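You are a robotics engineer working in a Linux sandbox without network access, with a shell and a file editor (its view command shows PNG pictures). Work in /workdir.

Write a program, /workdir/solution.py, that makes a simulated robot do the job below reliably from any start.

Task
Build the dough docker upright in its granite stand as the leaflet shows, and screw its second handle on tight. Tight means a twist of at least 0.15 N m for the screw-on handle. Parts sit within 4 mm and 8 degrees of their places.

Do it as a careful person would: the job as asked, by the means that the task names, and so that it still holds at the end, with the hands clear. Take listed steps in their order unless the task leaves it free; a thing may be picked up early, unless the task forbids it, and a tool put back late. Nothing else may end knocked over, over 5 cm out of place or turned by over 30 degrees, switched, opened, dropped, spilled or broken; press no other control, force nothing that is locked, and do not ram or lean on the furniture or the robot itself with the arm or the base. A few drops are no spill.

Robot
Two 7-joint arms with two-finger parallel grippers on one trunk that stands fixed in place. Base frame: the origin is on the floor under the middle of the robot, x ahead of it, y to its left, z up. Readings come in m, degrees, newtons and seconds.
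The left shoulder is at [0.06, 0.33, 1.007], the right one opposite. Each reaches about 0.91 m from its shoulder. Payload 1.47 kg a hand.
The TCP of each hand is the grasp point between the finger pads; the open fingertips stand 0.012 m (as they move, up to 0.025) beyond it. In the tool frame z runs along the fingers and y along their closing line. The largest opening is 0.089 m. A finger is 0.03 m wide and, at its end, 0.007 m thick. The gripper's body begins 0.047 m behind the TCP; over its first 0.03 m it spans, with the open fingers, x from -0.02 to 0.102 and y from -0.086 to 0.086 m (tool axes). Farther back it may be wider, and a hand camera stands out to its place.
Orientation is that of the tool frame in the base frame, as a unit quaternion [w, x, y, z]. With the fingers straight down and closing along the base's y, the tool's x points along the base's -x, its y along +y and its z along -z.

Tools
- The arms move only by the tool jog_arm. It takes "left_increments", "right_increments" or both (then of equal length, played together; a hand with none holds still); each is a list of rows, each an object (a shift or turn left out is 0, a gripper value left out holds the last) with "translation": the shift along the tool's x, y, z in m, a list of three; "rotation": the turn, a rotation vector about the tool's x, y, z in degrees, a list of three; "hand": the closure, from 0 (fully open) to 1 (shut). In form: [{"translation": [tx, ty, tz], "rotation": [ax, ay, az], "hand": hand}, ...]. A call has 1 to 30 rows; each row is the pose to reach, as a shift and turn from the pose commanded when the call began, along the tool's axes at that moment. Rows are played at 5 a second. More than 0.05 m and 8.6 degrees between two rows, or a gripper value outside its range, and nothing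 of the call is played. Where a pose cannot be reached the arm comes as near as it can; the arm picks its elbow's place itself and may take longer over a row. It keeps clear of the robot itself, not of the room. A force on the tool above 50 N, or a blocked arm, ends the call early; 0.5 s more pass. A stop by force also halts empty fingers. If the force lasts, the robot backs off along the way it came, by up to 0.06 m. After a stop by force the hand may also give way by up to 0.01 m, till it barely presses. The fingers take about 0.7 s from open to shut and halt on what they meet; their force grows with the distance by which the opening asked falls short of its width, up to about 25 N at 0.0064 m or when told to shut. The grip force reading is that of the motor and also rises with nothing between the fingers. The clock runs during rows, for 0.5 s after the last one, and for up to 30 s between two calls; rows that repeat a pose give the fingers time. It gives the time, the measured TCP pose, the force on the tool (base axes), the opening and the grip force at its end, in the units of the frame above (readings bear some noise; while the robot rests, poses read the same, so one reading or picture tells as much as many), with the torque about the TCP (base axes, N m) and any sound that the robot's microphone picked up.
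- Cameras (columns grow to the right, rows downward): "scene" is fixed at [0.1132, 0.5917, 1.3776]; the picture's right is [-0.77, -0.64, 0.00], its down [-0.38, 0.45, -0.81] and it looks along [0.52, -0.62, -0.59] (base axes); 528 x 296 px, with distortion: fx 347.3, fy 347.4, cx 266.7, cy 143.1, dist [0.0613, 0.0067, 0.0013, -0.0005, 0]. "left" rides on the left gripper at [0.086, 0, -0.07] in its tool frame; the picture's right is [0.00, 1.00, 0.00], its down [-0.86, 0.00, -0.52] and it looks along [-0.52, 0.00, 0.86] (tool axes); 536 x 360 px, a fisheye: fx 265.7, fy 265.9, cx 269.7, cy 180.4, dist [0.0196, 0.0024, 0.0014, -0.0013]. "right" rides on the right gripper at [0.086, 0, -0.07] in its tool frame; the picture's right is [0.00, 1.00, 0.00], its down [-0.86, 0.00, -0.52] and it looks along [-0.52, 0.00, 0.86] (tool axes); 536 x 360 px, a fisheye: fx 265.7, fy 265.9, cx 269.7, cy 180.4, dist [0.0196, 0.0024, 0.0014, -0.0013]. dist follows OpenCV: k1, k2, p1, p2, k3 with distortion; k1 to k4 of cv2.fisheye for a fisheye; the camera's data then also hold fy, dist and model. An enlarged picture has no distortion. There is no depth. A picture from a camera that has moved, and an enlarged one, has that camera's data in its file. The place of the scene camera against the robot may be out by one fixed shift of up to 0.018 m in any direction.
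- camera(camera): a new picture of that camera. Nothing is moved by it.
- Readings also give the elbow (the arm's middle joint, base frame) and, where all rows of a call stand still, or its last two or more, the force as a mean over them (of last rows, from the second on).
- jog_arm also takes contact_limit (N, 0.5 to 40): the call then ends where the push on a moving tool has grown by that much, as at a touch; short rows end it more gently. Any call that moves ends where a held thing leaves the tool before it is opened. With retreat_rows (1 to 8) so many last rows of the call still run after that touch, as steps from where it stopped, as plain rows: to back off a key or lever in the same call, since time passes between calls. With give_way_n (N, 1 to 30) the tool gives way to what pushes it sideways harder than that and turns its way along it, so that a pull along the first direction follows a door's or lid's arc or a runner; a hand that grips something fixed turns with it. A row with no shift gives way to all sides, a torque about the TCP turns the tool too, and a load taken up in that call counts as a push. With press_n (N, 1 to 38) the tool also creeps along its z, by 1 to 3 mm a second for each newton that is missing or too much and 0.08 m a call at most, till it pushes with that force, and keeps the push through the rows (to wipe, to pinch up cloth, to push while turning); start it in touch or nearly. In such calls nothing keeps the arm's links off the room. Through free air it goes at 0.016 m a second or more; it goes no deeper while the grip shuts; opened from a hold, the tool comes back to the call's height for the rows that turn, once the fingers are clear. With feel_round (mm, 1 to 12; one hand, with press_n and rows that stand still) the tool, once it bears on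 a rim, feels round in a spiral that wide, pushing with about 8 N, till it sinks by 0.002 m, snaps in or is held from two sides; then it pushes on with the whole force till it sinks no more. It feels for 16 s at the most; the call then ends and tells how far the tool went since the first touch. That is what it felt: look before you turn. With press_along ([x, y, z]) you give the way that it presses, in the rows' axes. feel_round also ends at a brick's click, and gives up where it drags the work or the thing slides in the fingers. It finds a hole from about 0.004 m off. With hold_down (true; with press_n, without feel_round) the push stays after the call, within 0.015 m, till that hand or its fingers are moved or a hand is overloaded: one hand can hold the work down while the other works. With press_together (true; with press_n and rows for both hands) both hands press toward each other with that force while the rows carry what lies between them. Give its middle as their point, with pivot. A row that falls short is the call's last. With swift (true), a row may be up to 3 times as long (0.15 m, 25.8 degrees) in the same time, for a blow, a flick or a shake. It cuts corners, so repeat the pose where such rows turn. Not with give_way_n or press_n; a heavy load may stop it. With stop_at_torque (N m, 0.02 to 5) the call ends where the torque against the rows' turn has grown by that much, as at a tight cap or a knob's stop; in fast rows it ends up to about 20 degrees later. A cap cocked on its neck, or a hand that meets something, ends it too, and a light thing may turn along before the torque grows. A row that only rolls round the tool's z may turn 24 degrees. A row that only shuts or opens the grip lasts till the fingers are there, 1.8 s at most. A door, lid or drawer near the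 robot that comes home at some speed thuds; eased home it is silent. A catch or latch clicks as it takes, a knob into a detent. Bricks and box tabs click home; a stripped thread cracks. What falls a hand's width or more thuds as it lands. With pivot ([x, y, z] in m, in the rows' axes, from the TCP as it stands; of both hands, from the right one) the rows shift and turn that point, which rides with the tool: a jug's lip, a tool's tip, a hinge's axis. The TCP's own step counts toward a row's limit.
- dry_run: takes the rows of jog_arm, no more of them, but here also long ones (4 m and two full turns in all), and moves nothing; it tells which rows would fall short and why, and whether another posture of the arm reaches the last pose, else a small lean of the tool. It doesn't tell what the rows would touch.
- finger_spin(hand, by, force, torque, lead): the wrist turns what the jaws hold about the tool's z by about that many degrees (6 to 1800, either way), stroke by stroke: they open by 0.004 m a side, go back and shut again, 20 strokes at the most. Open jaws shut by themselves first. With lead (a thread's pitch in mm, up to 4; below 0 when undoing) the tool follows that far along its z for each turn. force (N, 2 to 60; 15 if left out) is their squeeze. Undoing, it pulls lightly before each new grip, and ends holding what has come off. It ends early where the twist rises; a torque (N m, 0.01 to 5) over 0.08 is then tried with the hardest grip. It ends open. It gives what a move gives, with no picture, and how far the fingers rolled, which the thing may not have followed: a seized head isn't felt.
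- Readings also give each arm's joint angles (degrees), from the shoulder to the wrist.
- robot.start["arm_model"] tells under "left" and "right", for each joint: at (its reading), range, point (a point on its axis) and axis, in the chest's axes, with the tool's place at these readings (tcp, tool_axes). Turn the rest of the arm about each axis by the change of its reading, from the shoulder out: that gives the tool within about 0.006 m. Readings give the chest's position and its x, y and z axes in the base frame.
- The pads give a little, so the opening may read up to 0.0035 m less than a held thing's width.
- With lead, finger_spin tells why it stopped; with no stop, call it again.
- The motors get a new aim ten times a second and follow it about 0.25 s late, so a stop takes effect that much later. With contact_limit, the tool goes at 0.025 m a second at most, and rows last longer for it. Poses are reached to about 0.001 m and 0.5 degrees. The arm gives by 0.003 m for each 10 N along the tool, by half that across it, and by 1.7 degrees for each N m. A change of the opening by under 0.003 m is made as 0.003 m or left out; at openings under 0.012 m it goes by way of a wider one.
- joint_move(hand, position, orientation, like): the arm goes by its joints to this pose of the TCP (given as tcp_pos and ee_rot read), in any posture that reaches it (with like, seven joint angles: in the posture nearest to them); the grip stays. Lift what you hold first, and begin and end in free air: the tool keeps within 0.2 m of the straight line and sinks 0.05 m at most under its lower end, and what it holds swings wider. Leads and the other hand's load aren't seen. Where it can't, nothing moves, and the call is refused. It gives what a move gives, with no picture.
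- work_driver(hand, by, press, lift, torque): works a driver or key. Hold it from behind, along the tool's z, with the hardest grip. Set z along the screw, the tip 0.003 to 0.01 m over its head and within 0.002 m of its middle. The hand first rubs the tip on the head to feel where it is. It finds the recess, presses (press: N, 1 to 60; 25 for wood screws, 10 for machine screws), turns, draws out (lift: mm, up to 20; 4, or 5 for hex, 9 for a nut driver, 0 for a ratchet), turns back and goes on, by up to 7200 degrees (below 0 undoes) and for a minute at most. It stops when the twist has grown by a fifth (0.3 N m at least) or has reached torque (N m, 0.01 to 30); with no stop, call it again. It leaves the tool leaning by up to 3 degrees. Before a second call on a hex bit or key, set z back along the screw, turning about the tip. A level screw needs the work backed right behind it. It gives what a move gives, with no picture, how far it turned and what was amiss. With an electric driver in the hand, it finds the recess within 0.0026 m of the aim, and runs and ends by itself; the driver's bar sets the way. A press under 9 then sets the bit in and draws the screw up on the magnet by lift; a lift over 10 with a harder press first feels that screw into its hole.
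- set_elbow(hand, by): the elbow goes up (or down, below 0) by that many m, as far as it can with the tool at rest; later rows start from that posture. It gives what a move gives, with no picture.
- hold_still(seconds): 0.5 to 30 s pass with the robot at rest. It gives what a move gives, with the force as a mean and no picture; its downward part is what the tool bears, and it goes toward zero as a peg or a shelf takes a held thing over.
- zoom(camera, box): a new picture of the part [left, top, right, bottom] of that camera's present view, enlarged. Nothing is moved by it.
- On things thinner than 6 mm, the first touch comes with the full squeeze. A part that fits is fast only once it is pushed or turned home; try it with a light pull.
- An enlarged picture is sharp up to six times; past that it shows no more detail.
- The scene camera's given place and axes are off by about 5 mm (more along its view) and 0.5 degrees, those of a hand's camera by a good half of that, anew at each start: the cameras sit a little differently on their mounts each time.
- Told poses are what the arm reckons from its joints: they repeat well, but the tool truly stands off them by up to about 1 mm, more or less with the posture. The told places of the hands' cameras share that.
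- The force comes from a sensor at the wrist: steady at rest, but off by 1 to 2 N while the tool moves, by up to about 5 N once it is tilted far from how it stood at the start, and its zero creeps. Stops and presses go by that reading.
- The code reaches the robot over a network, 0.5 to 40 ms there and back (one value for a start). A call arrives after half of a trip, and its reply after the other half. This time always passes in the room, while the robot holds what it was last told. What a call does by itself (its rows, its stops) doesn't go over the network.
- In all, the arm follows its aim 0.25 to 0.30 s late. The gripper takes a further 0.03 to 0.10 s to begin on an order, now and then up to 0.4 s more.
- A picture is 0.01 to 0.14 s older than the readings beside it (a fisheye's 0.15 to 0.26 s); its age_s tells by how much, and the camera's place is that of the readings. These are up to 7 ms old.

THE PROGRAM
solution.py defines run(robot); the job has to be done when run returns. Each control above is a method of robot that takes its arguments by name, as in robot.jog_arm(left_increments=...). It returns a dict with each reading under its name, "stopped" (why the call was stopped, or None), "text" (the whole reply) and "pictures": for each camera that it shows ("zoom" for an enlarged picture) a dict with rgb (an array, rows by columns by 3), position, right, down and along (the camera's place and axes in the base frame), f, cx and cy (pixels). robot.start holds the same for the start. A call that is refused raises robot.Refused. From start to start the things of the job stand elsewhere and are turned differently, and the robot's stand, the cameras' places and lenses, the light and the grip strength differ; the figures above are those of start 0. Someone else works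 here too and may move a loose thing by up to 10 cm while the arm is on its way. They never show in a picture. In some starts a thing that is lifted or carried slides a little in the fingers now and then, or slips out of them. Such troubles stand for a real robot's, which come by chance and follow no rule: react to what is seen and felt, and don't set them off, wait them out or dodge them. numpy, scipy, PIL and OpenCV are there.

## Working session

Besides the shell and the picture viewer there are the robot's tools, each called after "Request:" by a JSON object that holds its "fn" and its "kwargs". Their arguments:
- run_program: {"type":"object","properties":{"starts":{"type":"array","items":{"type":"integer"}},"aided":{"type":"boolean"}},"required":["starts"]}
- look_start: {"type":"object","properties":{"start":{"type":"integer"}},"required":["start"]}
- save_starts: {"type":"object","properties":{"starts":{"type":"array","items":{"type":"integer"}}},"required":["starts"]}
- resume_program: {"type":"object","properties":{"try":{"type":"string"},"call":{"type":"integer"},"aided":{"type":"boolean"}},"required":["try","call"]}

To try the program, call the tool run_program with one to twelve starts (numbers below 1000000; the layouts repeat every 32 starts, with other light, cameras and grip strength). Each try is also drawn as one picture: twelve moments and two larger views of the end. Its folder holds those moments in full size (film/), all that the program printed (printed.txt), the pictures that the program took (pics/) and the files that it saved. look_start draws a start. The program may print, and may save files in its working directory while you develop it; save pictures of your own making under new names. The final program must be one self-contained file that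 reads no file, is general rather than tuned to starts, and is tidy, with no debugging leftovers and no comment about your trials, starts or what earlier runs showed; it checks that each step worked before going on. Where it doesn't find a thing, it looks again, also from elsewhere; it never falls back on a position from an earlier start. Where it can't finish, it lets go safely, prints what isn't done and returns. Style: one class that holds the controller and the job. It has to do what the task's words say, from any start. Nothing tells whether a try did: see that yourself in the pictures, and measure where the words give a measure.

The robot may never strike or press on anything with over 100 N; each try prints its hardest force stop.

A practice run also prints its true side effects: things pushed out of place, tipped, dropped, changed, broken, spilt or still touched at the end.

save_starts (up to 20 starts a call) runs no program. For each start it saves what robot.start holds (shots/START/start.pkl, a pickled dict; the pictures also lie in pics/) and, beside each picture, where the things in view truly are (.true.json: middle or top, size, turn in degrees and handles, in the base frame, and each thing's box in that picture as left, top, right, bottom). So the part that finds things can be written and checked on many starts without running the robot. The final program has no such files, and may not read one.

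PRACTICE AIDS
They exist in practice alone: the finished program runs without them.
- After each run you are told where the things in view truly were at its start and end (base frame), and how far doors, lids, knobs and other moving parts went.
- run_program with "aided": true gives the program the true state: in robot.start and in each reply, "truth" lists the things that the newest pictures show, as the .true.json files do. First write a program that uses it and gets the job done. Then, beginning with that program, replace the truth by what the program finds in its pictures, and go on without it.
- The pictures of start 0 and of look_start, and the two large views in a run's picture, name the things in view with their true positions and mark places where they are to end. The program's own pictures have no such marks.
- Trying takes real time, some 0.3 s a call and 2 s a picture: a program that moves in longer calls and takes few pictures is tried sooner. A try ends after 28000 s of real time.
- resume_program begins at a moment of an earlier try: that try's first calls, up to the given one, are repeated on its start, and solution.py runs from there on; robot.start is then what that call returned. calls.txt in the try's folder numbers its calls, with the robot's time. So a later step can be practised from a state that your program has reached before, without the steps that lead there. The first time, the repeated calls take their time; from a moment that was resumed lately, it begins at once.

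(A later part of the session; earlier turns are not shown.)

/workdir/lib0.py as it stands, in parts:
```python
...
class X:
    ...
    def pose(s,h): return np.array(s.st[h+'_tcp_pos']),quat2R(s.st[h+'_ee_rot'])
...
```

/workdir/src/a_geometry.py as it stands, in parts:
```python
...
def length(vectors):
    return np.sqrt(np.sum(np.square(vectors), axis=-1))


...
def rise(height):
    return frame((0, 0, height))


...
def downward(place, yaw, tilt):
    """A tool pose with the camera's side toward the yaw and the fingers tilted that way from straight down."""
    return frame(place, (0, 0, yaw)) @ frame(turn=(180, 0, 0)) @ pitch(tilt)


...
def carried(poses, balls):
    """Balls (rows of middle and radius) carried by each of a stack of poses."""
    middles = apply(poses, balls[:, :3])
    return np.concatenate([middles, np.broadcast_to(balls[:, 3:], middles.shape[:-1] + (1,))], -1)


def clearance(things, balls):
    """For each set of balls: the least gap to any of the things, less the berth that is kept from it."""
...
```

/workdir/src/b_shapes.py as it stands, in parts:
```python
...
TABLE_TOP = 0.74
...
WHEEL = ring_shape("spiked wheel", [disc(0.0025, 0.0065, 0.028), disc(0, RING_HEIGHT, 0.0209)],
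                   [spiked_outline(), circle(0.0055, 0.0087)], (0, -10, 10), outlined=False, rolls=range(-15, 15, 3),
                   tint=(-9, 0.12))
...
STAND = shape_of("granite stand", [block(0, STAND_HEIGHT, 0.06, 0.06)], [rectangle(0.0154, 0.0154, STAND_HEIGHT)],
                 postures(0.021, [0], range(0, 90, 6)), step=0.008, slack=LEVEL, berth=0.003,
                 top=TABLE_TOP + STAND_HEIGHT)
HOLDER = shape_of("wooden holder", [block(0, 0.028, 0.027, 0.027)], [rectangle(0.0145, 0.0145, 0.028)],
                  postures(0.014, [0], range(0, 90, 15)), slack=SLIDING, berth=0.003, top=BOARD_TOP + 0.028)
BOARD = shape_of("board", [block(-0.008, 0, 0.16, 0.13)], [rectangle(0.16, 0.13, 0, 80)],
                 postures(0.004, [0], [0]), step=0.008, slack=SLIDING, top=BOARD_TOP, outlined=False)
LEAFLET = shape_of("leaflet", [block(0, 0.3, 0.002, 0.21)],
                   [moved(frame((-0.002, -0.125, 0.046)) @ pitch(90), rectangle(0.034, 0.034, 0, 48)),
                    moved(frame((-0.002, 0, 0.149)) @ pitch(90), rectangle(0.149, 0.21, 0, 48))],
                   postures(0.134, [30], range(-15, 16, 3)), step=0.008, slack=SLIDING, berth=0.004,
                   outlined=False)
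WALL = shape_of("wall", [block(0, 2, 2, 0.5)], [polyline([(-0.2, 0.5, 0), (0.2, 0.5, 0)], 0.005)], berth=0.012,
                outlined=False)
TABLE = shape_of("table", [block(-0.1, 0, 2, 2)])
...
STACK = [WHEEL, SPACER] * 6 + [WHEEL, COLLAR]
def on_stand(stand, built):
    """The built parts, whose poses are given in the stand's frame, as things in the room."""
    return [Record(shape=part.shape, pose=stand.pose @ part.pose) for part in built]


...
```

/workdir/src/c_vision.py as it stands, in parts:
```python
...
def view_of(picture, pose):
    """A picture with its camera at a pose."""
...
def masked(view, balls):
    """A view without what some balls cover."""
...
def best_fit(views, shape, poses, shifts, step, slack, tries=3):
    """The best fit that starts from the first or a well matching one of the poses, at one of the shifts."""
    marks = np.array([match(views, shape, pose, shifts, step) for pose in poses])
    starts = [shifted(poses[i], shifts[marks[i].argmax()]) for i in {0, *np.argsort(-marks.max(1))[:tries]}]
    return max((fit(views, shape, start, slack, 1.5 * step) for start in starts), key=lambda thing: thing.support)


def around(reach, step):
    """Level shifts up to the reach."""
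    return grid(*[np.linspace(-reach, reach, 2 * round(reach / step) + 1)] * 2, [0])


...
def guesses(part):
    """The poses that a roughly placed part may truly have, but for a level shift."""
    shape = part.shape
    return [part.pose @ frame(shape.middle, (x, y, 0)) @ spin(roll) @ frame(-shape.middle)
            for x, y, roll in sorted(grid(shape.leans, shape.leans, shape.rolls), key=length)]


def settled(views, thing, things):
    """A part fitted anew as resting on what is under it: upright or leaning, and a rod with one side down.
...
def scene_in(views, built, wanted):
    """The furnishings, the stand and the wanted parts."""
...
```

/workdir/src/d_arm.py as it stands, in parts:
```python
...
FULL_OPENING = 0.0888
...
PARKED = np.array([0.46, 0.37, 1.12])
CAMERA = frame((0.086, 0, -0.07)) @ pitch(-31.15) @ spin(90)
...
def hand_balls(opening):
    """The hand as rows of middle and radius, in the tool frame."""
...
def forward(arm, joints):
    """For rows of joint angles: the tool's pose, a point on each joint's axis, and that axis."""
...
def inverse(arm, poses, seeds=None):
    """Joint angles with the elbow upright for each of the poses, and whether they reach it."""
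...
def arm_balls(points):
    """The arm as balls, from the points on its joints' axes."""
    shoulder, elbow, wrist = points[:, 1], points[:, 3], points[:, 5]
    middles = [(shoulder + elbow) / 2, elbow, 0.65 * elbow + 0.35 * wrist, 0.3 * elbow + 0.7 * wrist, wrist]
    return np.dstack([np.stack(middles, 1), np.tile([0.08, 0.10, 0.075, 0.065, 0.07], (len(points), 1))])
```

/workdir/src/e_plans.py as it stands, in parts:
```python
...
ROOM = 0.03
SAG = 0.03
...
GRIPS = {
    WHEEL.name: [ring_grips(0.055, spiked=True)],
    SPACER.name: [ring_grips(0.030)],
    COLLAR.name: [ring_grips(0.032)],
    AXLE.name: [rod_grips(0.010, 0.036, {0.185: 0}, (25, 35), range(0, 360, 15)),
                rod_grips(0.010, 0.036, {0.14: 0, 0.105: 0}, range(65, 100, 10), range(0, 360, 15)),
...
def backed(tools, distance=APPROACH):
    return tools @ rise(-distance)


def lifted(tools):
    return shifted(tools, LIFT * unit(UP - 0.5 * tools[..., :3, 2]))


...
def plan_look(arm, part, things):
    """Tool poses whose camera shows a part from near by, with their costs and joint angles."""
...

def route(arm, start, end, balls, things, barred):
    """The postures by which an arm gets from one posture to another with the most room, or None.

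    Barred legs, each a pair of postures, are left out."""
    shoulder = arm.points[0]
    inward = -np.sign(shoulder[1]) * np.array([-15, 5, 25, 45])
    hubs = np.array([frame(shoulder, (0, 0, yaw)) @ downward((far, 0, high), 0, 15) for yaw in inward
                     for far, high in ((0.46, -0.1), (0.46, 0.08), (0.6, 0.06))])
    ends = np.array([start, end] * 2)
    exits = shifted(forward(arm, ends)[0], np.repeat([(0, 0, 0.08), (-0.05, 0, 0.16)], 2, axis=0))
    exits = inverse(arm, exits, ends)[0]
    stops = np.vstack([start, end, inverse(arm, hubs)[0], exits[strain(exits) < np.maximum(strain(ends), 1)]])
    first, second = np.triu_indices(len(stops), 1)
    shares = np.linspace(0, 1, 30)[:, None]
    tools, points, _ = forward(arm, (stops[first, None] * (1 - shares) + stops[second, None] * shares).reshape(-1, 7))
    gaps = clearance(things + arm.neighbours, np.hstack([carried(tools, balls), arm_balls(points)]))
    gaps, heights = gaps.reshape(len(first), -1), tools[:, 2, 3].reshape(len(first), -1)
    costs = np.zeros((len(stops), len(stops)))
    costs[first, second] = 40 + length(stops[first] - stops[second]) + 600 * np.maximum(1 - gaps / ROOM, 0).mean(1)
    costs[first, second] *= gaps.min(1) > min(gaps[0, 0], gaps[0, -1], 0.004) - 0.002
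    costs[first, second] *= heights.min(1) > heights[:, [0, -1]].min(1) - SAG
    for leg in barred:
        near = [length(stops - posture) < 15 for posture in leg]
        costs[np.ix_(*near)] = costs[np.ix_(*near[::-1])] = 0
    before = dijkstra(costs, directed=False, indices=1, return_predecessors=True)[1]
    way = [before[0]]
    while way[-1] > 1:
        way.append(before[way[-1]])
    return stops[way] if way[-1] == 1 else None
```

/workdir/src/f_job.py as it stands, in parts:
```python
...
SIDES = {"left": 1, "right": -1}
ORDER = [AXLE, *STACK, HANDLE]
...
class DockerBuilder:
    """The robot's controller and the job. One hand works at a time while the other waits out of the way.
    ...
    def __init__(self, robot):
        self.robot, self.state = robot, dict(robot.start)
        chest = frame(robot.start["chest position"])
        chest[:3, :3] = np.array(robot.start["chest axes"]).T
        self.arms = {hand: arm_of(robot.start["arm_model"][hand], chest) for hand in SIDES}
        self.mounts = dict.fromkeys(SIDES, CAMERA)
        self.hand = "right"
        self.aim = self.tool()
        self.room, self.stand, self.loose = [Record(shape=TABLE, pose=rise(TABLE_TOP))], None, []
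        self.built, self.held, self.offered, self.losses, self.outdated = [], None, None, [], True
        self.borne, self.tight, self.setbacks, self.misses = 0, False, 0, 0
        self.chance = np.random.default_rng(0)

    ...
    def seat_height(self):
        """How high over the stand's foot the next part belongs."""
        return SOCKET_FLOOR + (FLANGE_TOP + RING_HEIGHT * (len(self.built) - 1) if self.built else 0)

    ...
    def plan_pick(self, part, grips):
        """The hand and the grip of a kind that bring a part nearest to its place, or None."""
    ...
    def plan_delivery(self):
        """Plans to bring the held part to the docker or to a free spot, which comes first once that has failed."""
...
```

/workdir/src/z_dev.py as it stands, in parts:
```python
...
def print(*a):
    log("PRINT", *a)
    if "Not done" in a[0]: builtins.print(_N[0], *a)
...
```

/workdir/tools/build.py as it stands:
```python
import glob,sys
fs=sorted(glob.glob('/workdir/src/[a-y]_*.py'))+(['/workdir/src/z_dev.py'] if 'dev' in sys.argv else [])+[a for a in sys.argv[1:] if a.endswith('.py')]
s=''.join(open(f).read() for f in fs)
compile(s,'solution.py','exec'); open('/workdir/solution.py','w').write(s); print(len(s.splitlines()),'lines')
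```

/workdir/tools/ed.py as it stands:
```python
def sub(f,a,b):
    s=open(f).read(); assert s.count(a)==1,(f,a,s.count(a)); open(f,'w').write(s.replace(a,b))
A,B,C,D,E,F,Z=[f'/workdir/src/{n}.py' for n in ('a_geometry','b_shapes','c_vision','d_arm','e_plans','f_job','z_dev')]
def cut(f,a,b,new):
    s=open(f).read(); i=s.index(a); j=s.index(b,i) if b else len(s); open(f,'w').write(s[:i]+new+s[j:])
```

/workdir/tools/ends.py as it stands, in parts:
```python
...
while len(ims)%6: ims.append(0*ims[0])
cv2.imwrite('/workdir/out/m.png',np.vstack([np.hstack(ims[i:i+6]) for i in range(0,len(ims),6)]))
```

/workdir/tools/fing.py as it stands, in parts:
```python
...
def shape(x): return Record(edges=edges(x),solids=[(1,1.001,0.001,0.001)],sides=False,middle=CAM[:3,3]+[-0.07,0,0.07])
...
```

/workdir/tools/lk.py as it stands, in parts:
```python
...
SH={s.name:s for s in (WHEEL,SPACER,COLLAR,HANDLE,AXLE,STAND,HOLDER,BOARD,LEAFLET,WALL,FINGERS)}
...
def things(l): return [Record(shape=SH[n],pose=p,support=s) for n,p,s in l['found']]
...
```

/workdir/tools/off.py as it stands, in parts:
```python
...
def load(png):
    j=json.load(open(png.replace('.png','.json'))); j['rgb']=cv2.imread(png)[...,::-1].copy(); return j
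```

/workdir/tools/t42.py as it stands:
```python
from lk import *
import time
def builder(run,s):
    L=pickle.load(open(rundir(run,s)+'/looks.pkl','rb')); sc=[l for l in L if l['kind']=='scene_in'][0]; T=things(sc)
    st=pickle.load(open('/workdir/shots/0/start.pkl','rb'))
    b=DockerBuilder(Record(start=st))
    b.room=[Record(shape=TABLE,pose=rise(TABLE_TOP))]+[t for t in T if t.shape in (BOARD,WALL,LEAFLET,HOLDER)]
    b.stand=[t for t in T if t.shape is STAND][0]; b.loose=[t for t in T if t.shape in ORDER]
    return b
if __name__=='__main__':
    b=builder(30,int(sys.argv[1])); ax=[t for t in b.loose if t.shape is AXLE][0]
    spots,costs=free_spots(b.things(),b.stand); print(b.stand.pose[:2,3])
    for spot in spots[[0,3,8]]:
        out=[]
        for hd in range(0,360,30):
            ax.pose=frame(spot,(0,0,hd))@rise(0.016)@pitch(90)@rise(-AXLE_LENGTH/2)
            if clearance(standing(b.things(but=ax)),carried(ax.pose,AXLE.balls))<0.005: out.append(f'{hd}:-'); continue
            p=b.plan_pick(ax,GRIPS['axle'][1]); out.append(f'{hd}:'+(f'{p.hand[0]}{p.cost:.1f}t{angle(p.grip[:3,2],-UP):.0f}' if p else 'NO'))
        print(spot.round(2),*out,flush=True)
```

```bash
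cd /workdir; python - <<'EOF'
import json,cv2,numpy as np
d='runs/035_start156/pics/'
ims=[]
for n in ['358_zoom','363_zoom','371_right','377_right','381_left','387_left','391_zoom','395_zoom']:
    j=json.load(open(d+n+'.json')); print(n,j['position'],j['along'],j['right'])
    im=cv2.imread(d+n+'.png'); im=cv2.resize(im,(400,int(400*im.shape[0]/im.shape[1]))); im=np.pad(im,((0,400-im.shape[0]),(0,0),(0,0))); cv2.putText(im,n,(5,20),0,0.7,(0,255,255),2); ims.append(im)
cv2.imwrite('out/m.png',np.vstack([np.hstack(ims[:4]),np.hstack(ims[4:])]))
EOF
cat src/d_arm.py
```

```text
358_zoom [0.6529, 0.0801, 1.1025] [-0.229, -0.1633, -0.9596] [0.5603, -0.8283, 0.0073]
363_zoom [0.4781, 0.2618, 0.9678] [-0.0019, 0.282, -0.9594] [-1.0, -0.001, 0.0016]
371_right [0.604, -0.3752, 1.1406] [-0.2788, 0.0007, -0.9604] [-0.0029, -1.0, 0.0002]
377_right [0.6223, -0.1079, 1.1504] [-0.0949, -0.0452, -0.9945] [0.4192, -0.9079, 0.0012]
381_left [0.6056, 0.3576, 1.1393] [-0.277, 0.0006, -0.9608] [-0.0052, -1.0, 0.0008]
387_left [0.6584, 0.0893, 1.1483] [-0.0975, 0.0497, -0.994] [-0.424, -0.9056, -0.0038]
391_zoom [0.5022, 0.3799, 0.9653] [-0.14, -0.2431, -0.9598] [0.8642, -0.5032, 0.0013]
395_zoom [0.46, 0.3355, 0.9286] [0.0838, -0.0635, -0.9944] [0.2674, -0.9599, 0.0838]
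# ------------------------------------------------------------------------------------------------ hand and arm
FULL_OPENING = 0.0888
HALF_PAD = 0.015
PARKED = np.array([0.46, 0.37, 1.12])
CAMERA = frame((0.086, 0, -0.07)) @ pitch(-31.15) @ spin(90)
PALM = np.array([(x, y, -55, 8) for x in (-17, 0, 17) for y in (-24, 0, 24)]
                + [(0, -25, -74, 27), (0, 25, -74, 27), (0, -15, -112, 37), (0, 15, -112, 37), (0, 0, -155, 45),
                   (0, 0, -200, 48), (-44, 0, -95, 19), (-44, 0, -113, 19), (90, 0, -86, 24), (69, 0, -105, 14),
                   (50, 0, -120, 14)]) * MM


def finger_reach(opening):
    """How far the fingertips stand beyond the TCP."""
    return np.sqrt(0.055 ** 2 - (opening / 2 - 0.008935) ** 2) - 0.03004


def hand_balls(opening):
    """The hand as rows of middle and radius, in the tool frame."""
    pad, tip = opening / 2 / MM, finger_reach(opening) / MM
    finger = [(x, pad + 4, tip - back, 4) for x in (-11, -3.7, 3.7, 11) for back in (4, 12, 21, 30)]
    finger += [(x, pad + y, tip, 0) for x in (-15, 15) for y in (0, 7)]
    finger += [(0, pad + 10, tip - 44, 16), (0, 37 + 0.7 * pad, -48, 19), (0, 42, -68, 22)]
    return np.vstack([np.array(finger) * [MM, side * MM, MM, MM] for side in (-1, 1)] + [PALM])


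def arm_of(model, chest):
    """An arm's joints and, as its neighbours, the other arm's column and parked hand."""
    tool = frame(model["tcp"])
    tool[:3, :3] = np.array(model["tool_axes"]).T
    points = apply(chest, np.array(model["point"]))
    across = [1, -np.sign(points[0, 1]), 1]
    neighbours = [Record(shape=PILLAR, pose=frame(np.abs(place) * across))
                  for place in ((*points[0, :2], TABLE_TOP), PARKED - [0.02, 0, 0])]
    return Record(at=np.array(model["at"]), limits=np.array(model["range"]).T, tool=chest @ tool, points=points,
                  axes=unit(np.array(model["axis"]) @ chest[:3, :3].T), neighbours=neighbours)


def forward(arm, joints):
    """For rows of joint angles: the tool's pose, a point on each joint's axis, and that axis."""
    link, points, axes = np.tile(np.eye(4), (len(joints), 1, 1)), [], []
    for point, axis, turn in zip(arm.points, arm.axes, np.radians(joints - arm.at).T[..., None, None]):
        points.append(link[:, :3, :3] @ point + link[:, :3, 3])
        axes.append(link[:, :3, :3] @ axis)
        twist = np.zeros((4, 4))
        twist[:3] = np.c_[np.cross(np.eye(3), axis), np.cross(point, axis)]
        link = link @ (np.eye(4) + np.sin(turn) * twist + (1 - np.cos(turn)) * (twist @ twist))
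    return link @ arm.tool, np.stack(points, 1), np.stack(axes, 1)


def inverse(arm, poses, seeds=None):
    """Joint angles with the elbow upright for each of the poses, and whether they reach it."""
    joints = np.tile([0.0, 17, 0, 80, 0, 60, 0], (len(poses), 1)) if seeds is None else seeds.copy()
    if seeds is None:
        joints[:, 0] = heading((poses[:, :3, 3] - 0.2 * poses[:, :3, 2] - arm.points[0]).T) * np.sign(arm.axes[0, 2])
    busy = np.arange(len(poses))
    for _ in range(24):
        if not len(busy):
            break
        tool, points, axes = forward(arm, joints[busy])
        turn = np.radians(turn_of(poses[busy, :3, :3] @ tool[:, :3, :3].transpose(0, 2, 1)))
        miss = np.c_[poses[busy, :3, 3] - tool[:, :3, 3], 0.3 * turn, -0.2 * np.radians(joints[busy, 2])]
        rates = np.dstack([np.cross(axes, tool[:, None, :3, 3] - points), 0.3 * axes, np.zeros((len(busy), 7))])
        rates[:, 2, 6] = 0.2
        step = np.linalg.solve(rates @ rates.transpose(0, 2, 1) + 1e-4 * np.eye(7), rates @ miss[..., None])[..., 0]
        step /= np.maximum(1, np.abs(step).max(1, keepdims=True) / 0.5)
        joints[busy] = np.clip(joints[busy] + np.degrees(step), *arm.limits)
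        joints[:, 3] = np.maximum(joints[:, 3], 30)
        busy = busy[length(miss) > MM]
    return joints, ~np.isin(np.arange(len(poses)), busy)


def strain(joints):
    """Zero for an easy posture; one where the arm is stretched, folded, or its wrist straight or wound up."""
    elbow, roll, bend, twist = np.abs(joints[:, 3:]).T
    excess = [(60 - elbow) / 22, (elbow - 140) / 22, (roll - 100) / 50, (38 - bend) / 18, (bend - 85) / 40,
              (twist - 100) / 55]
    return np.max(np.maximum(excess, 0), axis=0)


def arm_balls(points):
    """The arm as balls, from the points on its joints' axes."""
    shoulder, elbow, wrist = points[:, 1], points[:, 3], points[:, 5]
    middles = [(shoulder + elbow) / 2, elbow, 0.65 * elbow + 0.35 * wrist, 0.3 * elbow + 0.7 * wrist, wrist]
    return np.dstack([np.stack(middles, 1), np.tile([0.08, 0.10, 0.075, 0.065, 0.07], (len(points), 1))])
```

View /workdir/out/m.png

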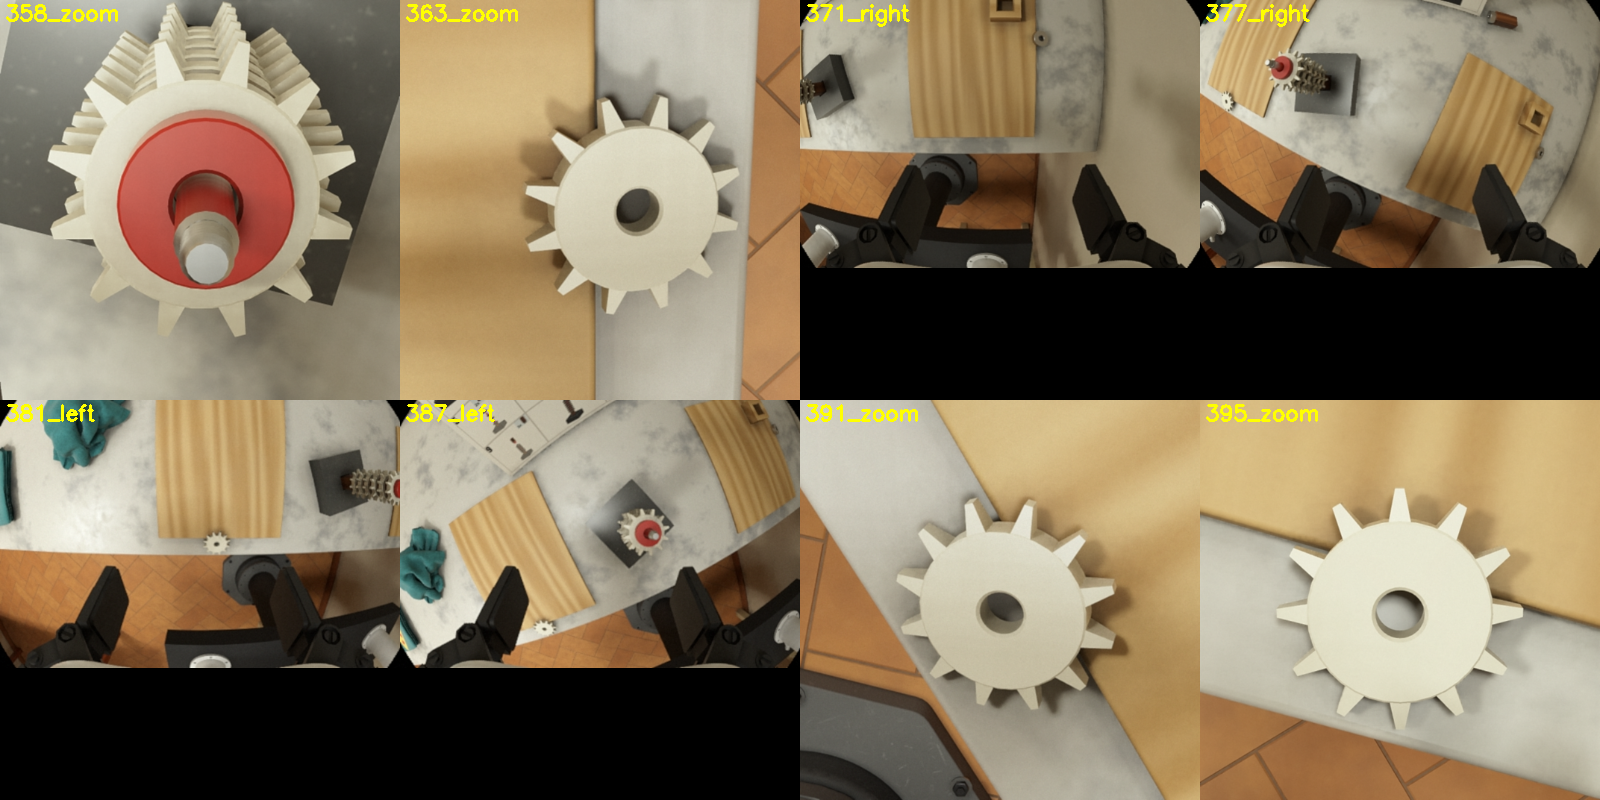

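Request:
{"fn": "save_starts", "kwargs": {"starts": [156]}}

```text
shots/156: start.pkl, pics/000_scene.true.json, pics/000_right.true.json, pics/000_left.true.json
```

```bash
cd /workdir/tools; cat > t48.py <<'EOF'
from lk import *
d='/workdir/runs/035_start156/pics/'
def pose_of(j):
    p=np.eye(4); p[:3,0]=j['right']; p[:3,1]=j['down']; p[:3,2]=j['along']; p[:3,3]=j['position']; return p
def V(n):
    j=load(d+n+'.png'); v=view_of(j,pose_of(j)); tool=pose_of(j)@np.linalg.inv(CAMERA)
    return masked(v,carried(tool,hand_balls(FULL_OPENING)))
st=pickle.load(open('/workdir/shots/156/start.pkl','rb'))
b=DockerBuilder(Record(start=st))
for sh in ORDER[:13]:
    b.built.append(Record(shape=sh,pose=rise(b.seat_height())))
if not os.path.exists('/workdir/out/scene156.pkl'):
    room,stand,loose=scene_in([V(n) for n in ('371_right','374_right','377_right','381_left','384_left','387_left')],b.built,ORDER[13:])
    pickle.dump([(t.shape.name,t.pose) for t in [*room[1:],stand,*loose]],open('/workdir/out/scene156.pkl','wb'))
T=[Record(shape=SH[n],pose=p) for n,p in pickle.load(open('/workdir/out/scene156.pkl','rb'))]
b.room=[Record(shape=TABLE,pose=rise(TABLE_TOP))]+[t for t in T if t.shape in (BOARD,WALL,LEAFLET,HOLDER)]
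b.stand=[t for t in T if t.shape is STAND][0]; b.loose=[t for t in T if t.shape in ORDER]
w=[t for t in b.loose if t.shape is WHEEL][0]
v=[V('363_zoom')]; s=settled(v,best_fit(v,WHEEL,guesses(w),around(0.016,0.002),0.002,WHEEL.slack,tries=6),[*b.room,b.stand]); w.pose=s.pose
if __name__=='__main__':
    print('wheel',w.pose[:3,3],w.pose[:3,2],s.support)
    b.hand='left'; p=b.plan_pick(w,GRIPS[WHEEL.name][0]); print(p.hand,p.cost,p.joints.round(),backed(w.pose@p.grip).round(3))
    arms=dict(b.arms)
    for h in arms:
        b.arms={h:arms[h]}; q=b.plan_pick(w,GRIPS[WHEEL.name][0]); print(h,q and (q.cost,q.joints.round(),backed(w.pose@q.grip)[:3,2:].round(3).T))
    b.arms=arms
    R=arms['right']; L=arms['left']
    qp=inverse(R,downward(PARKED*[1,-1,1],0,15)[None])[0][0]; ql=inverse(L,downward(PARKED,0,15)[None])[0][0]
    print('left parked',ql.round(),forward(L,ql[None])[1][0].round(3))
    way=route(R,qp,p.joints,hand_balls(FULL_OPENING),b.things(),[]); print(qp.round(),way.round())
    lt,lp,_=forward(L,ql[None]); LB=np.vstack([carried(lt[0],hand_balls(FULL_OPENING)),arm_balls(lp)[0]])
    for s in np.linspace(0,1,21):
        q=qp*(1-s)+way[0]*s; t,pts,_=forward(R,q[None]); hb=carried(t,hand_balls(FULL_OPENING)); ab=arm_balls(pts)
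        g=lambda B:(length(B[0][:,None,:3]-LB[None,:,:3])-B[0][:,None,3]-LB[None,:,3]).min()
        print(f'{s:.2f}',t[0,:3,3].round(3),'hand: docker %.3f pillars %.3f left %.3f | arm: docker %.3f pillars %.3f left %.3f'%(clearance(on_stand(b.stand,b.built),hb)[0],clearance(R.neighbours,hb)[0],g(hb),clearance(on_stand(b.stand,b.built),ab)[0],clearance(R.neighbours,ab)[0],g(ab)))
EOF
time python t48.py
```

```text
wheel [0.47329356 0.32392642 0.74523395] [-0.24767872 -0.01791781  0.96867652] 0.7125558534532929
right 1.6415476356448435 [ 66.  53.   0.  70. -42.  44.  77.] [[ 0.789  0.273  0.551  0.433]
 [ 0.255 -0.961  0.112  0.317]
 [ 0.559  0.052 -0.827  0.821]
 [ 0.     0.     0.     1.   ]]
left (np.float64(3.4120283182962132), array([  -5.,   -2.,    0.,  147.,   24.,   32., -146.]), array([[ 0.119, -0.209, -0.971],
       [ 0.459,  0.336,  0.831]]))
right (np.float64(1.6415476356448435), array([ 66.,  53.,   0.,  70., -42.,  44.,  77.]), array([[ 0.551,  0.112, -0.827],
       [ 0.433,  0.317,  0.821]]))
left parked [ -7. -26.  -0. 122.   2.  70.  -7.] [[ 0.06   0.33   1.007]
 [ 0.06   0.33   1.007]
 [-0.069  0.315  1.27 ]
 [-0.023  0.321  1.293]
 [ 0.323  0.361  1.339]
 [ 0.323  0.361  1.339]
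 [ 0.421  0.37   1.265]]
[ -7. -26.  -0. 122.   2.  70.  -7.] [[ 66.  53.   0.  70. -42.  44.  77.]]
0.00 [ 0.46 -0.37  1.12] hand: docker 0.412 pillars 0.548 left 0.566 | arm: docker 0.555 pillars 0.450 left 0.441
0.05 [ 0.482 -0.353  1.116] hand: docker 0.390 pillars 0.531 left 0.549 | arm: docker 0.533 pillars 0.454 left 0.447
0.10 [ 0.504 -0.334  1.112] hand: docker 0.365 pillars 0.512 left 0.530 | arm: docker 0.509 pillars 0.456 left 0.452
0.15 [ 0.524 -0.312  1.106] hand: docker 0.337 pillars 0.491 left 0.509 | arm: docker 0.483 pillars 0.457 left 0.455
0.20 [ 0.544 -0.286  1.098] hand: docker 0.306 pillars 0.468 left 0.486 | arm: docker 0.456 pillars 0.455 left 0.456
0.25 [ 0.562 -0.258  1.09 ] hand: docker 0.274 pillars 0.442 left 0.462 | arm: docker 0.427 pillars 0.451 left 0.455
0.30 [ 0.578 -0.227  1.081] hand: docker 0.240 pillars 0.415 left 0.435 | arm: docker 0.397 pillars 0.423 left 0.452
0.35 [ 0.591 -0.193  1.07 ] hand: docker 0.204 pillars 0.385 left 0.407 | arm: docker 0.367 pillars 0.393 left 0.425
0.40 [ 0.602 -0.157  1.058] hand: docker 0.168 pillars 0.354 left 0.378 | arm: docker 0.336 pillars 0.362 left 0.391
0.45 [ 0.61  -0.119  1.044] hand: docker 0.130 pillars 0.321 left 0.346 | arm: docker 0.306 pillars 0.329 left 0.356
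0.50 [ 0.614 -0.08   1.03 ] hand: docker 0.089 pillars 0.285 left 0.306 | arm: docker 0.277 pillars 0.295 left 0.319
0.55 [ 0.615 -0.038  1.014] hand: docker 0.046 pillars 0.245 left 0.264 | arm: docker 0.250 pillars 0.260 left 0.282
0.60 [0.611 0.004 0.997] hand: docker 0.015 pillars 0.204 left 0.222 | arm: docker 0.226 pillars 0.224 left 0.244
0.65 [0.604 0.046 0.978] hand: docker 0.035 pillars 0.162 left 0.180 | arm: docker 0.206 pillars 0.189 left 0.207
0.70 [0.592 0.089 0.959] hand: docker -0.000 pillars 0.120 left 0.141 | arm: docker 0.194 pillars 0.154 left 0.172
0.75 [0.576 0.131 0.939] hand: docker 0.020 pillars 0.079 left 0.105 | arm: docker 0.188 pillars 0.121 left 0.141
0.80 [0.556 0.172 0.917] hand: docker 0.053 pillars 0.045 left 0.080 | arm: docker 0.192 pillars 0.090 left 0.115
0.85 [0.531 0.212 0.894] hand: docker 0.091 pillars 0.026 left 0.069 | arm: docker 0.204 pillars 0.066 left 0.100
0.90 [0.502 0.249 0.871] hand: docker 0.133 pillars 0.029 left 0.065 | arm: docker 0.222 pillars 0.053 left 0.098
0.95 [0.47  0.284 0.846] hand: docker 0.179 pillars 0.050 left 0.087 | arm: docker 0.242 pillars 0.055 left 0.111
1.00 [0.433 0.317 0.821] hand: docker 0.225 pillars 0.079 left 0.126 | arm: docker 0.269 pillars 0.070 left 0.128
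real	0m40.723s
user	0m36.901s
sys	0m0.614s
```

```bash
cd /workdir/tools; cat > e114.py <<'EOF'
from ed import *
sub(E,'''    Barred legs, each a pair of postures, are left out."""''','''    Only near its two ends may it pass things closely. Barred legs, each a pair of postures, are left out."""''')
cut(E,"    gaps, heights = gaps.reshape(len(first), -1)","    for leg in barred:",'''    gaps, places = gaps.reshape(len(first), -1), tools[:, :3, 3].reshape(len(first), -1, 3)
    wanted = np.min([gaps[0, tip] + 0.2 * length(places - places[0, tip]) for tip in (0, -1)], axis=0)
    grazing = np.maximum(np.minimum(wanted, ROOM) - gaps, 0).mean(1) * length(np.diff(places, axis=1)).sum(1)
    costs = np.zeros((len(stops), len(stops)))
    costs[first, second] = 40 + length(stops[first] - stops[second]) + 600 * np.maximum(1 - gaps / ROOM, 0).mean(1)
    costs[first, second] += 10000 * grazing / ROOM
    costs[first, second] *= gaps.min(1) > min(gaps[0, 0], gaps[0, -1], 0.004) - 0.002
    costs[first, second] *= places[..., 2].min(1) > places[:, [0, -1], 2].min(1) - SAG
''')
EOF
python e114.py; python t48.py | sed -n 11,13p; cat > t49.py <<'EOF'
from t42 import *
src=open('/workdir/old/src_ctx11b/e_plans.py').read(); exec(src[src.index('def route('):].replace('def route(','def route_old('),globals())
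def worst(arm,start,way,balls,things):
    qs=np.vstack([np.linspace(a,b_,120) for a,b_ in zip([start,*way],way)]); t,p,_=forward(arm,qs); P=t[:,:3,3]
    g=clearance(things+arm.neighbours,carried(t,balls)); far=np.minimum(length(P-P[0]),length(P-P[-1]))>0.08
    return (g[far].min() if far.any() else 1), g.min()-min(g[0],g[-1])
def compare(tag,b,hand,start,end,balls):
    arm=b.arms[hand]; th=b.things(); r=[]
    for f in (route_old,route):
        w=f(arm,start,end,balls,th,[]); r.append((0,-1,-1) if w is None else (len(w),*worst(arm,start,w,balls,th)))
    R.append(r)
    if r[0][0]!=r[1][0] or min(r[0][1],r[1][1])<0.018: print(tag,hand[0],'old n%d mid %.3f'%r[0][:2],'new n%d mid %.3f'%r[1][:2],flush=True)
R=[]
for s in sys.argv[1:]:
    b=builder(30,int(s)); Q={h:inverse(b.arms[h],downward(PARKED*[1,SIDES[h],1],0,15)[None])[0][0] for h in SIDES}; op=hand_balls(FULL_OPENING)
    for k,sh in enumerate(ORDER):
        parts=[t for t in b.loose if t.shape is sh]
        if parts and k in (0,1,4,9,10,12,13,14,15):
            part=parts[0]; arms=dict(b.arms)
            for h in SIDES:
                _,c,j=plan_look(arms[h],part,b.things(but=part))
                if np.isfinite(c.min()): compare(f'{s} {k} look',b,h,Q[h],j[c.argmin()],op)
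                b.arms={h:arms[h]}; p=b.plan_pick(part,GRIPS[sh.name][0]); b.arms=arms
                if not p: continue
                compare(f'{s} {k} pick',b,h,Q[h],p.joints,op)
                keep=b.loose; b.loose=[t for t in keep if t is not part]; b.hand=h; b.held=p.held; b.outdated=False
                d=b.plan_delivery(); q=inverse(arms[h],lifted(part.pose@p.grip)[None],p.joints[None])[0][0]
                compare(f'{s} {k} carry',b,h,q,d.joints,np.vstack([hand_balls(p.held.grips.width),carried(p.held.pose,sh.balls)]))
                q=inverse(arms[h],backed(d.place@np.linalg.inv(p.held.pose))[None],d.joints[None])[0][0]
                compare(f'{s} {k} park',b,h,q,Q[h],hand_balls(p.held.grips.opening))
                b.loose=keep; b.held=None
        if parts: b.loose=[t for t in b.loose if t is not parts[0]]
        b.built.append(Record(shape=sh,pose=rise(b.seat_height())))
R=np.array(R); print('routes',len(R),'stops',R[:,:,0].mean(0),'none',(R[:,:,0]==0).sum(0),'mid<0.01',(R[:,:,1]<0.01).sum(0),'mid<0.02',(R[:,:,1]<0.02).sum(0))
EOF
time (timeout 500 python t49.py 16 103 70 > ../out/a.txt 2>&1 & timeout 500 python t49.py 105 97 18 > ../out/b.txt 2>&1; wait); cat ../out/a.txt ../out/b.txt
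```

```text
 [ 0.06   0.33   1.007]
 [-0.069  0.315  1.27 ]
 [-0.023  0.321  1.293]
16 1 carry l old n1 mid 0.034 new n2 mid 0.058
16 1 look r old n1 mid 0.016 new n2 mid 0.043
16 4 carry r old n1 mid 0.055 new n2 mid 0.094
16 9 park l old n1 mid 0.058 new n2 mid 0.081
16 9 look r old n1 mid 0.014 new n2 mid 0.047
16 10 carry r old n1 mid 0.049 new n2 mid 0.073
16 13 look r old n1 mid 0.010 new n2 mid 0.033
16 13 pick r old n1 mid 0.023 new n2 mid 0.032
16 14 look l old n1 mid 0.023 new n2 mid 0.040
16 14 carry r old n1 mid 0.028 new n2 mid 0.094
103 1 park l old n1 mid 0.049 new n2 mid 0.080
103 4 look l old n1 mid 0.018 new n2 mid 0.042
103 4 pick l old n1 mid 0.024 new n2 mid 0.046
103 4 carry l old n1 mid 0.032 new n2 mid 0.060
103 4 park l old n1 mid 0.057 new n2 mid 0.080
103 4 park r old n1 mid 0.058 new n2 mid 0.084
103 9 carry l old n1 mid 0.036 new n2 mid 0.054
103 9 park l old n1 mid 0.049 new n2 mid 0.080
103 9 look r old n1 mid -0.000 new n2 mid 0.058
103 9 pick r old n1 mid 0.014 new n2 mid 0.022
103 9 carry r old n2 mid 0.014 new n2 mid 0.014
103 9 park r old n1 mid 0.052 new n2 mid 0.089
103 10 carry r old n1 mid 0.041 new n2 mid 0.064
103 12 pick l old n2 mid 0.011 new n2 mid 0.020
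103 12 carry l old n2 mid 0.018 new n2 mid 0.018
70 1 carry l old n1 mid 0.040 new n2 mid 0.065
70 1 park l old n1 mid 0.058 new n2 mid 0.085
70 4 carry l old n1 mid 0.033 new n2 mid 0.055
70 4 park l old n1 mid 0.057 new n2 mid 0.077
70 9 park l old n1 mid 0.058 new n2 mid 0.085
70 9 look r old n1 mid 0.021 new n2 mid 0.034
70 9 pick r old n1 mid 0.018 new n2 mid 0.064
70 9 carry r old n1 mid 0.018 new n2 mid 0.039
70 9 park r old n1 mid 0.016 new n2 mid 0.065
70 10 carry l old n1 mid 0.021 new n3 mid 0.037
70 10 park l old n1 mid 0.052 new n2 mid 0.088
70 12 carry r old n1 mid 0.044 new n2 mid 0.079
70 13 carry r old n1 mid 0.029 new n2 mid 0.051
70 14 look l old n1 mid 0.008 new n2 mid 0.035
70 14 carry l old n1 mid 0.027 new n2 mid 0.045
105 1 carry l old n1 mid 0.037 new n2 mid 0.069
105 4 look l old n1 mid 0.023 new n2 mid 0.033
105 9 carry l old n1 mid 0.038 new n2 mid 0.071
105 9 look r old n1 mid 0.023 new n2 mid 0.027
105 10 carry r old n1 mid 0.057 new n2 mid 0.077
105 13 carry l old n1 mid 0.028 new n2 mid 0.071
105 13 look r old n1 mid 0.004 new n2 mid 0.055
105 14 look l old n1 mid 0.016 new n2 mid 0.026
97 1 park l old n1 mid 0.052 new n2 mid 0.076
97 4 look l old n2 mid 0.010 new n2 mid 0.029
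97 4 carry l old n1 mid 0.028 new n2 mid 0.043
97 9 park l old n1 mid 0.053 new n2 mid 0.077
97 10 look l old n1 mid 0.016 new n2 mid 0.060
97 10 carry r old n1 mid 0.048 new n2 mid 0.092
97 13 look r old n1 mid 0.001 new n2 mid 0.031
97 14 look l old n1 mid 0.008 new n2 mid 0.036
97 14 pick l old n1 mid 0.011 new n2 mid 0.038
97 14 carry l old n1 mid 0.008 new n2 mid 0.023
97 15 look l old n1 mid 0.035 new n2 mid 0.043
18 1 carry l old n1 mid 0.040 new n2 mid 0.093
18 1 park l old n1 mid 0.051 new n2 mid 0.072
18 1 pick r old n1 mid 0.019 new n2 mid 0.035
18 1 park r old n1 mid 0.053 new n2 mid 0.078
18 4 pick l old n1 mid 0.011 new n2 mid 0.042
18 4 park r old n1 mid 0.059 new n2 mid 0.073
18 9 park l old n1 mid 0.051 new n2 mid 0.072
18 9 look r old n1 mid 0.005 new n2 mid 0.056
18 9 park r old n1 mid 0.056 new n2 mid 0.080
18 10 pick l old n1 mid 0.007 new n2 mid 0.039
18 10 park l old n1 mid 0.062 new n2 mid 0.090
18 10 carry r old n1 mid 0.038 new n2 mid 0.058
18 12 carry l old n2 mid 0.019 new n3 mid 0.048
18 13 pick r old n1 mid 0.012 new n2 mid 0.036
18 14 look l old n1 mid 0.005 new n2 mid 0.044
real	8m20.028s
user	15m10.022s
sys	0m27.666s
```

```bash
cd /workdir/tools; cat > t50.py <<'EOF'
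from t48 import *
b.hand='left'; p=b.plan_pick(w,GRIPS[WHEEL.name][0]); R=b.arms['right']; qp=inverse(R,downward(PARKED*[1,-1,1],0,15)[None])[0][0]
t0=time.time(); way=route(R,qp,p.joints,hand_balls(FULL_OPENING),b.things(),[]); print(way.round(),round(time.time()-t0,2),'s')
qs=np.vstack([np.linspace(a,c,200) for a,c in zip([qp,*way],way)]); t,pts,_=forward(R,qs); hb=carried(t,hand_balls(FULL_OPENING))
print('least gap: docker',clearance(on_stand(b.stand,b.built),hb).min().round(3),'other arm',clearance(R.neighbours,np.hstack([hb,arm_balls(pts)])).min().round(3))
EOF
python t50.py; cd ..; python tools/build.py; python tools/unused.py; awk 'length>120{print FILENAME": "FNR}' solution.py; sed -n '/^def route/,/return stops/p' solution.py; cp solution.py old/final_c.py; cp -r src old/src_ctx11c
```

```text
[[ 25.  -6.  -0. 140.   0.  32.  -0.]
 [ 66.  53.   0.  70. -42.  44.  77.]] 1.06 s
least gap: docker 0.033 other arm 0.051
1554 lines
unused method __init__
record fields unread []
self attrs unread set()
def route(arm, start, end, balls, things, barred):
    """The postures by which an arm gets from one posture to another with the most room, or None.

    Only near its two ends may it pass things closely. Barred legs, each a pair of postures, are left out."""
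    shoulder = arm.points[0]
    inward = -np.sign(shoulder[1]) * np.array([-15, 5, 25, 45])
    hubs = np.array([frame(shoulder, (0, 0, yaw)) @ downward((far, 0, high), 0, 15) for yaw in inward
                     for far, high in ((0.46, -0.1), (0.46, 0.08), (0.6, 0.06))])
    ends = np.array([start, end] * 2)
    exits = shifted(forward(arm, ends)[0], np.repeat([(0, 0, 0.08), (-0.05, 0, 0.16)], 2, axis=0))
    exits = inverse(arm, exits, ends)[0]
    stops = np.vstack([start, end, inverse(arm, hubs)[0], exits[strain(exits) < np.maximum(strain(ends), 1)]])
    first, second = np.triu_indices(len(stops), 1)
    shares = np.linspace(0, 1, 30)[:, None]
    tools, points, _ = forward(arm, (stops[first, None] * (1 - shares) + stops[second, None] * shares).reshape(-1, 7))
    gaps = clearance(things + arm.neighbours, np.hstack([carried(tools, balls), arm_balls(points)]))
    gaps, places = gaps.reshape(len(first), -1), tools[:, :3, 3].reshape(len(first), -1, 3)
    wanted = np.min([gaps[0, tip] + 0.2 * length(places - places[0, tip]) for tip in (0, -1)], axis=0)
    grazing = np.maximum(np.minimum(wanted, ROOM) - gaps, 0).mean(1) * length(np.diff(places, axis=1)).sum(1)
    costs = np.zeros((len(stops), len(stops)))
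    costs[first, second] = 40 + length(stops[first] - stops[second]) + 600 * np.maximum(1 - gaps / ROOM, 0).mean(1)
    costs[first, second] += 10000 * grazing / ROOM
    costs[first, second] *= gaps.min(1) > min(gaps[0, 0], gaps[0, -1], 0.004) - 0.002
    costs[first, second] *= places[..., 2].min(1) > places[:, [0, -1], 2].min(1) - SAG
    for leg in barred:
        near = [length(stops - posture) < 15 for posture in leg]
        costs[np.ix_(*near)] = costs[np.ix_(*near[::-1])] = 0
    before = dijkstra(costs, directed=False, indices=1, return_predecessors=True)[1]
    way = [before[0]]
    while way[-1] > 1:
        way.append(before[way[-1]])
    return stops[way] if way[-1] == 1 else None
```

```bash
cd /workdir/tools; cat > t51.py <<'EOF'
from t42 import *
src=open('/workdir/old/src_ctx11b/e_plans.py').read(); exec(src[src.index('def route('):].replace('def route(','def route_old('),globals())
R=[]
for s in sys.argv[1:]:
    b=builder(30,int(s)); edge=[t for t in b.room if t.shape is BOARD][0].pose[0,3]-0.16-0.03
    for k,sh in enumerate(ORDER):
        parts=[t for t in b.loose if t.shape is sh]
        if parts and sh in STACK:
            part=parts[0]; p=b.plan_pick(part,GRIPS[sh.name][0])
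            if p:
                h=p.hand; arm=b.arms[h]; keep=b.loose; b.loose=[t for t in keep if t is not part]; b.hand=h; b.held=p.held; b.outdated=False
                d=b.plan_delivery(); q=inverse(arm,lifted(part.pose@p.grip)[None],p.joints[None])[0][0]; r=[]
                for f in (route_old,route):
                    w=f(arm,q,d.joints,np.vstack([hand_balls(p.held.grips.width),carried(p.held.pose,sh.balls)]),b.things(),[])
                    P=forward(arm,np.vstack([np.linspace(a,c,60) for a,c in zip([q,*w],w)]))[0][:,:3,3]; ds=length(np.diff(P,axis=0))
                    r.append((len(w),ds.sum(),ds[P[1:,0]<edge].sum(),P[:,2].max()))
                R.append(r); b.loose=keep; b.held=None
        if parts: b.loose=[t for t in b.loose if t is not parts[0]]
        b.built.append(Record(shape=sh,pose=rise(b.seat_height())))
print(len(R),'carries; old/new: stops, path length, length off the table, top height',np.mean(R,0).round(3).tolist())
EOF
time (timeout 280 python t51.py 16 103 70 > ../out/a.txt 2>&1 & timeout 280 python t51.py 105 97 18 > ../out/b.txt 2>&1; wait); cat ../out/a.txt ../out/b.txt
```

```text
42 carries; old/new: stops, path length, length off the table, top height [[1.262, 0.42, 0.001, 1.019], [1.714, 0.466, 0.002, 1.042]]
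42 carries; old/new: stops, path length, length off the table, top height [[1.286, 0.435, 0.0, 1.018], [1.714, 0.47, 0.006, 1.041]]
real	4m38.002s
user	7m58.272s
sys	0m17.325s
```

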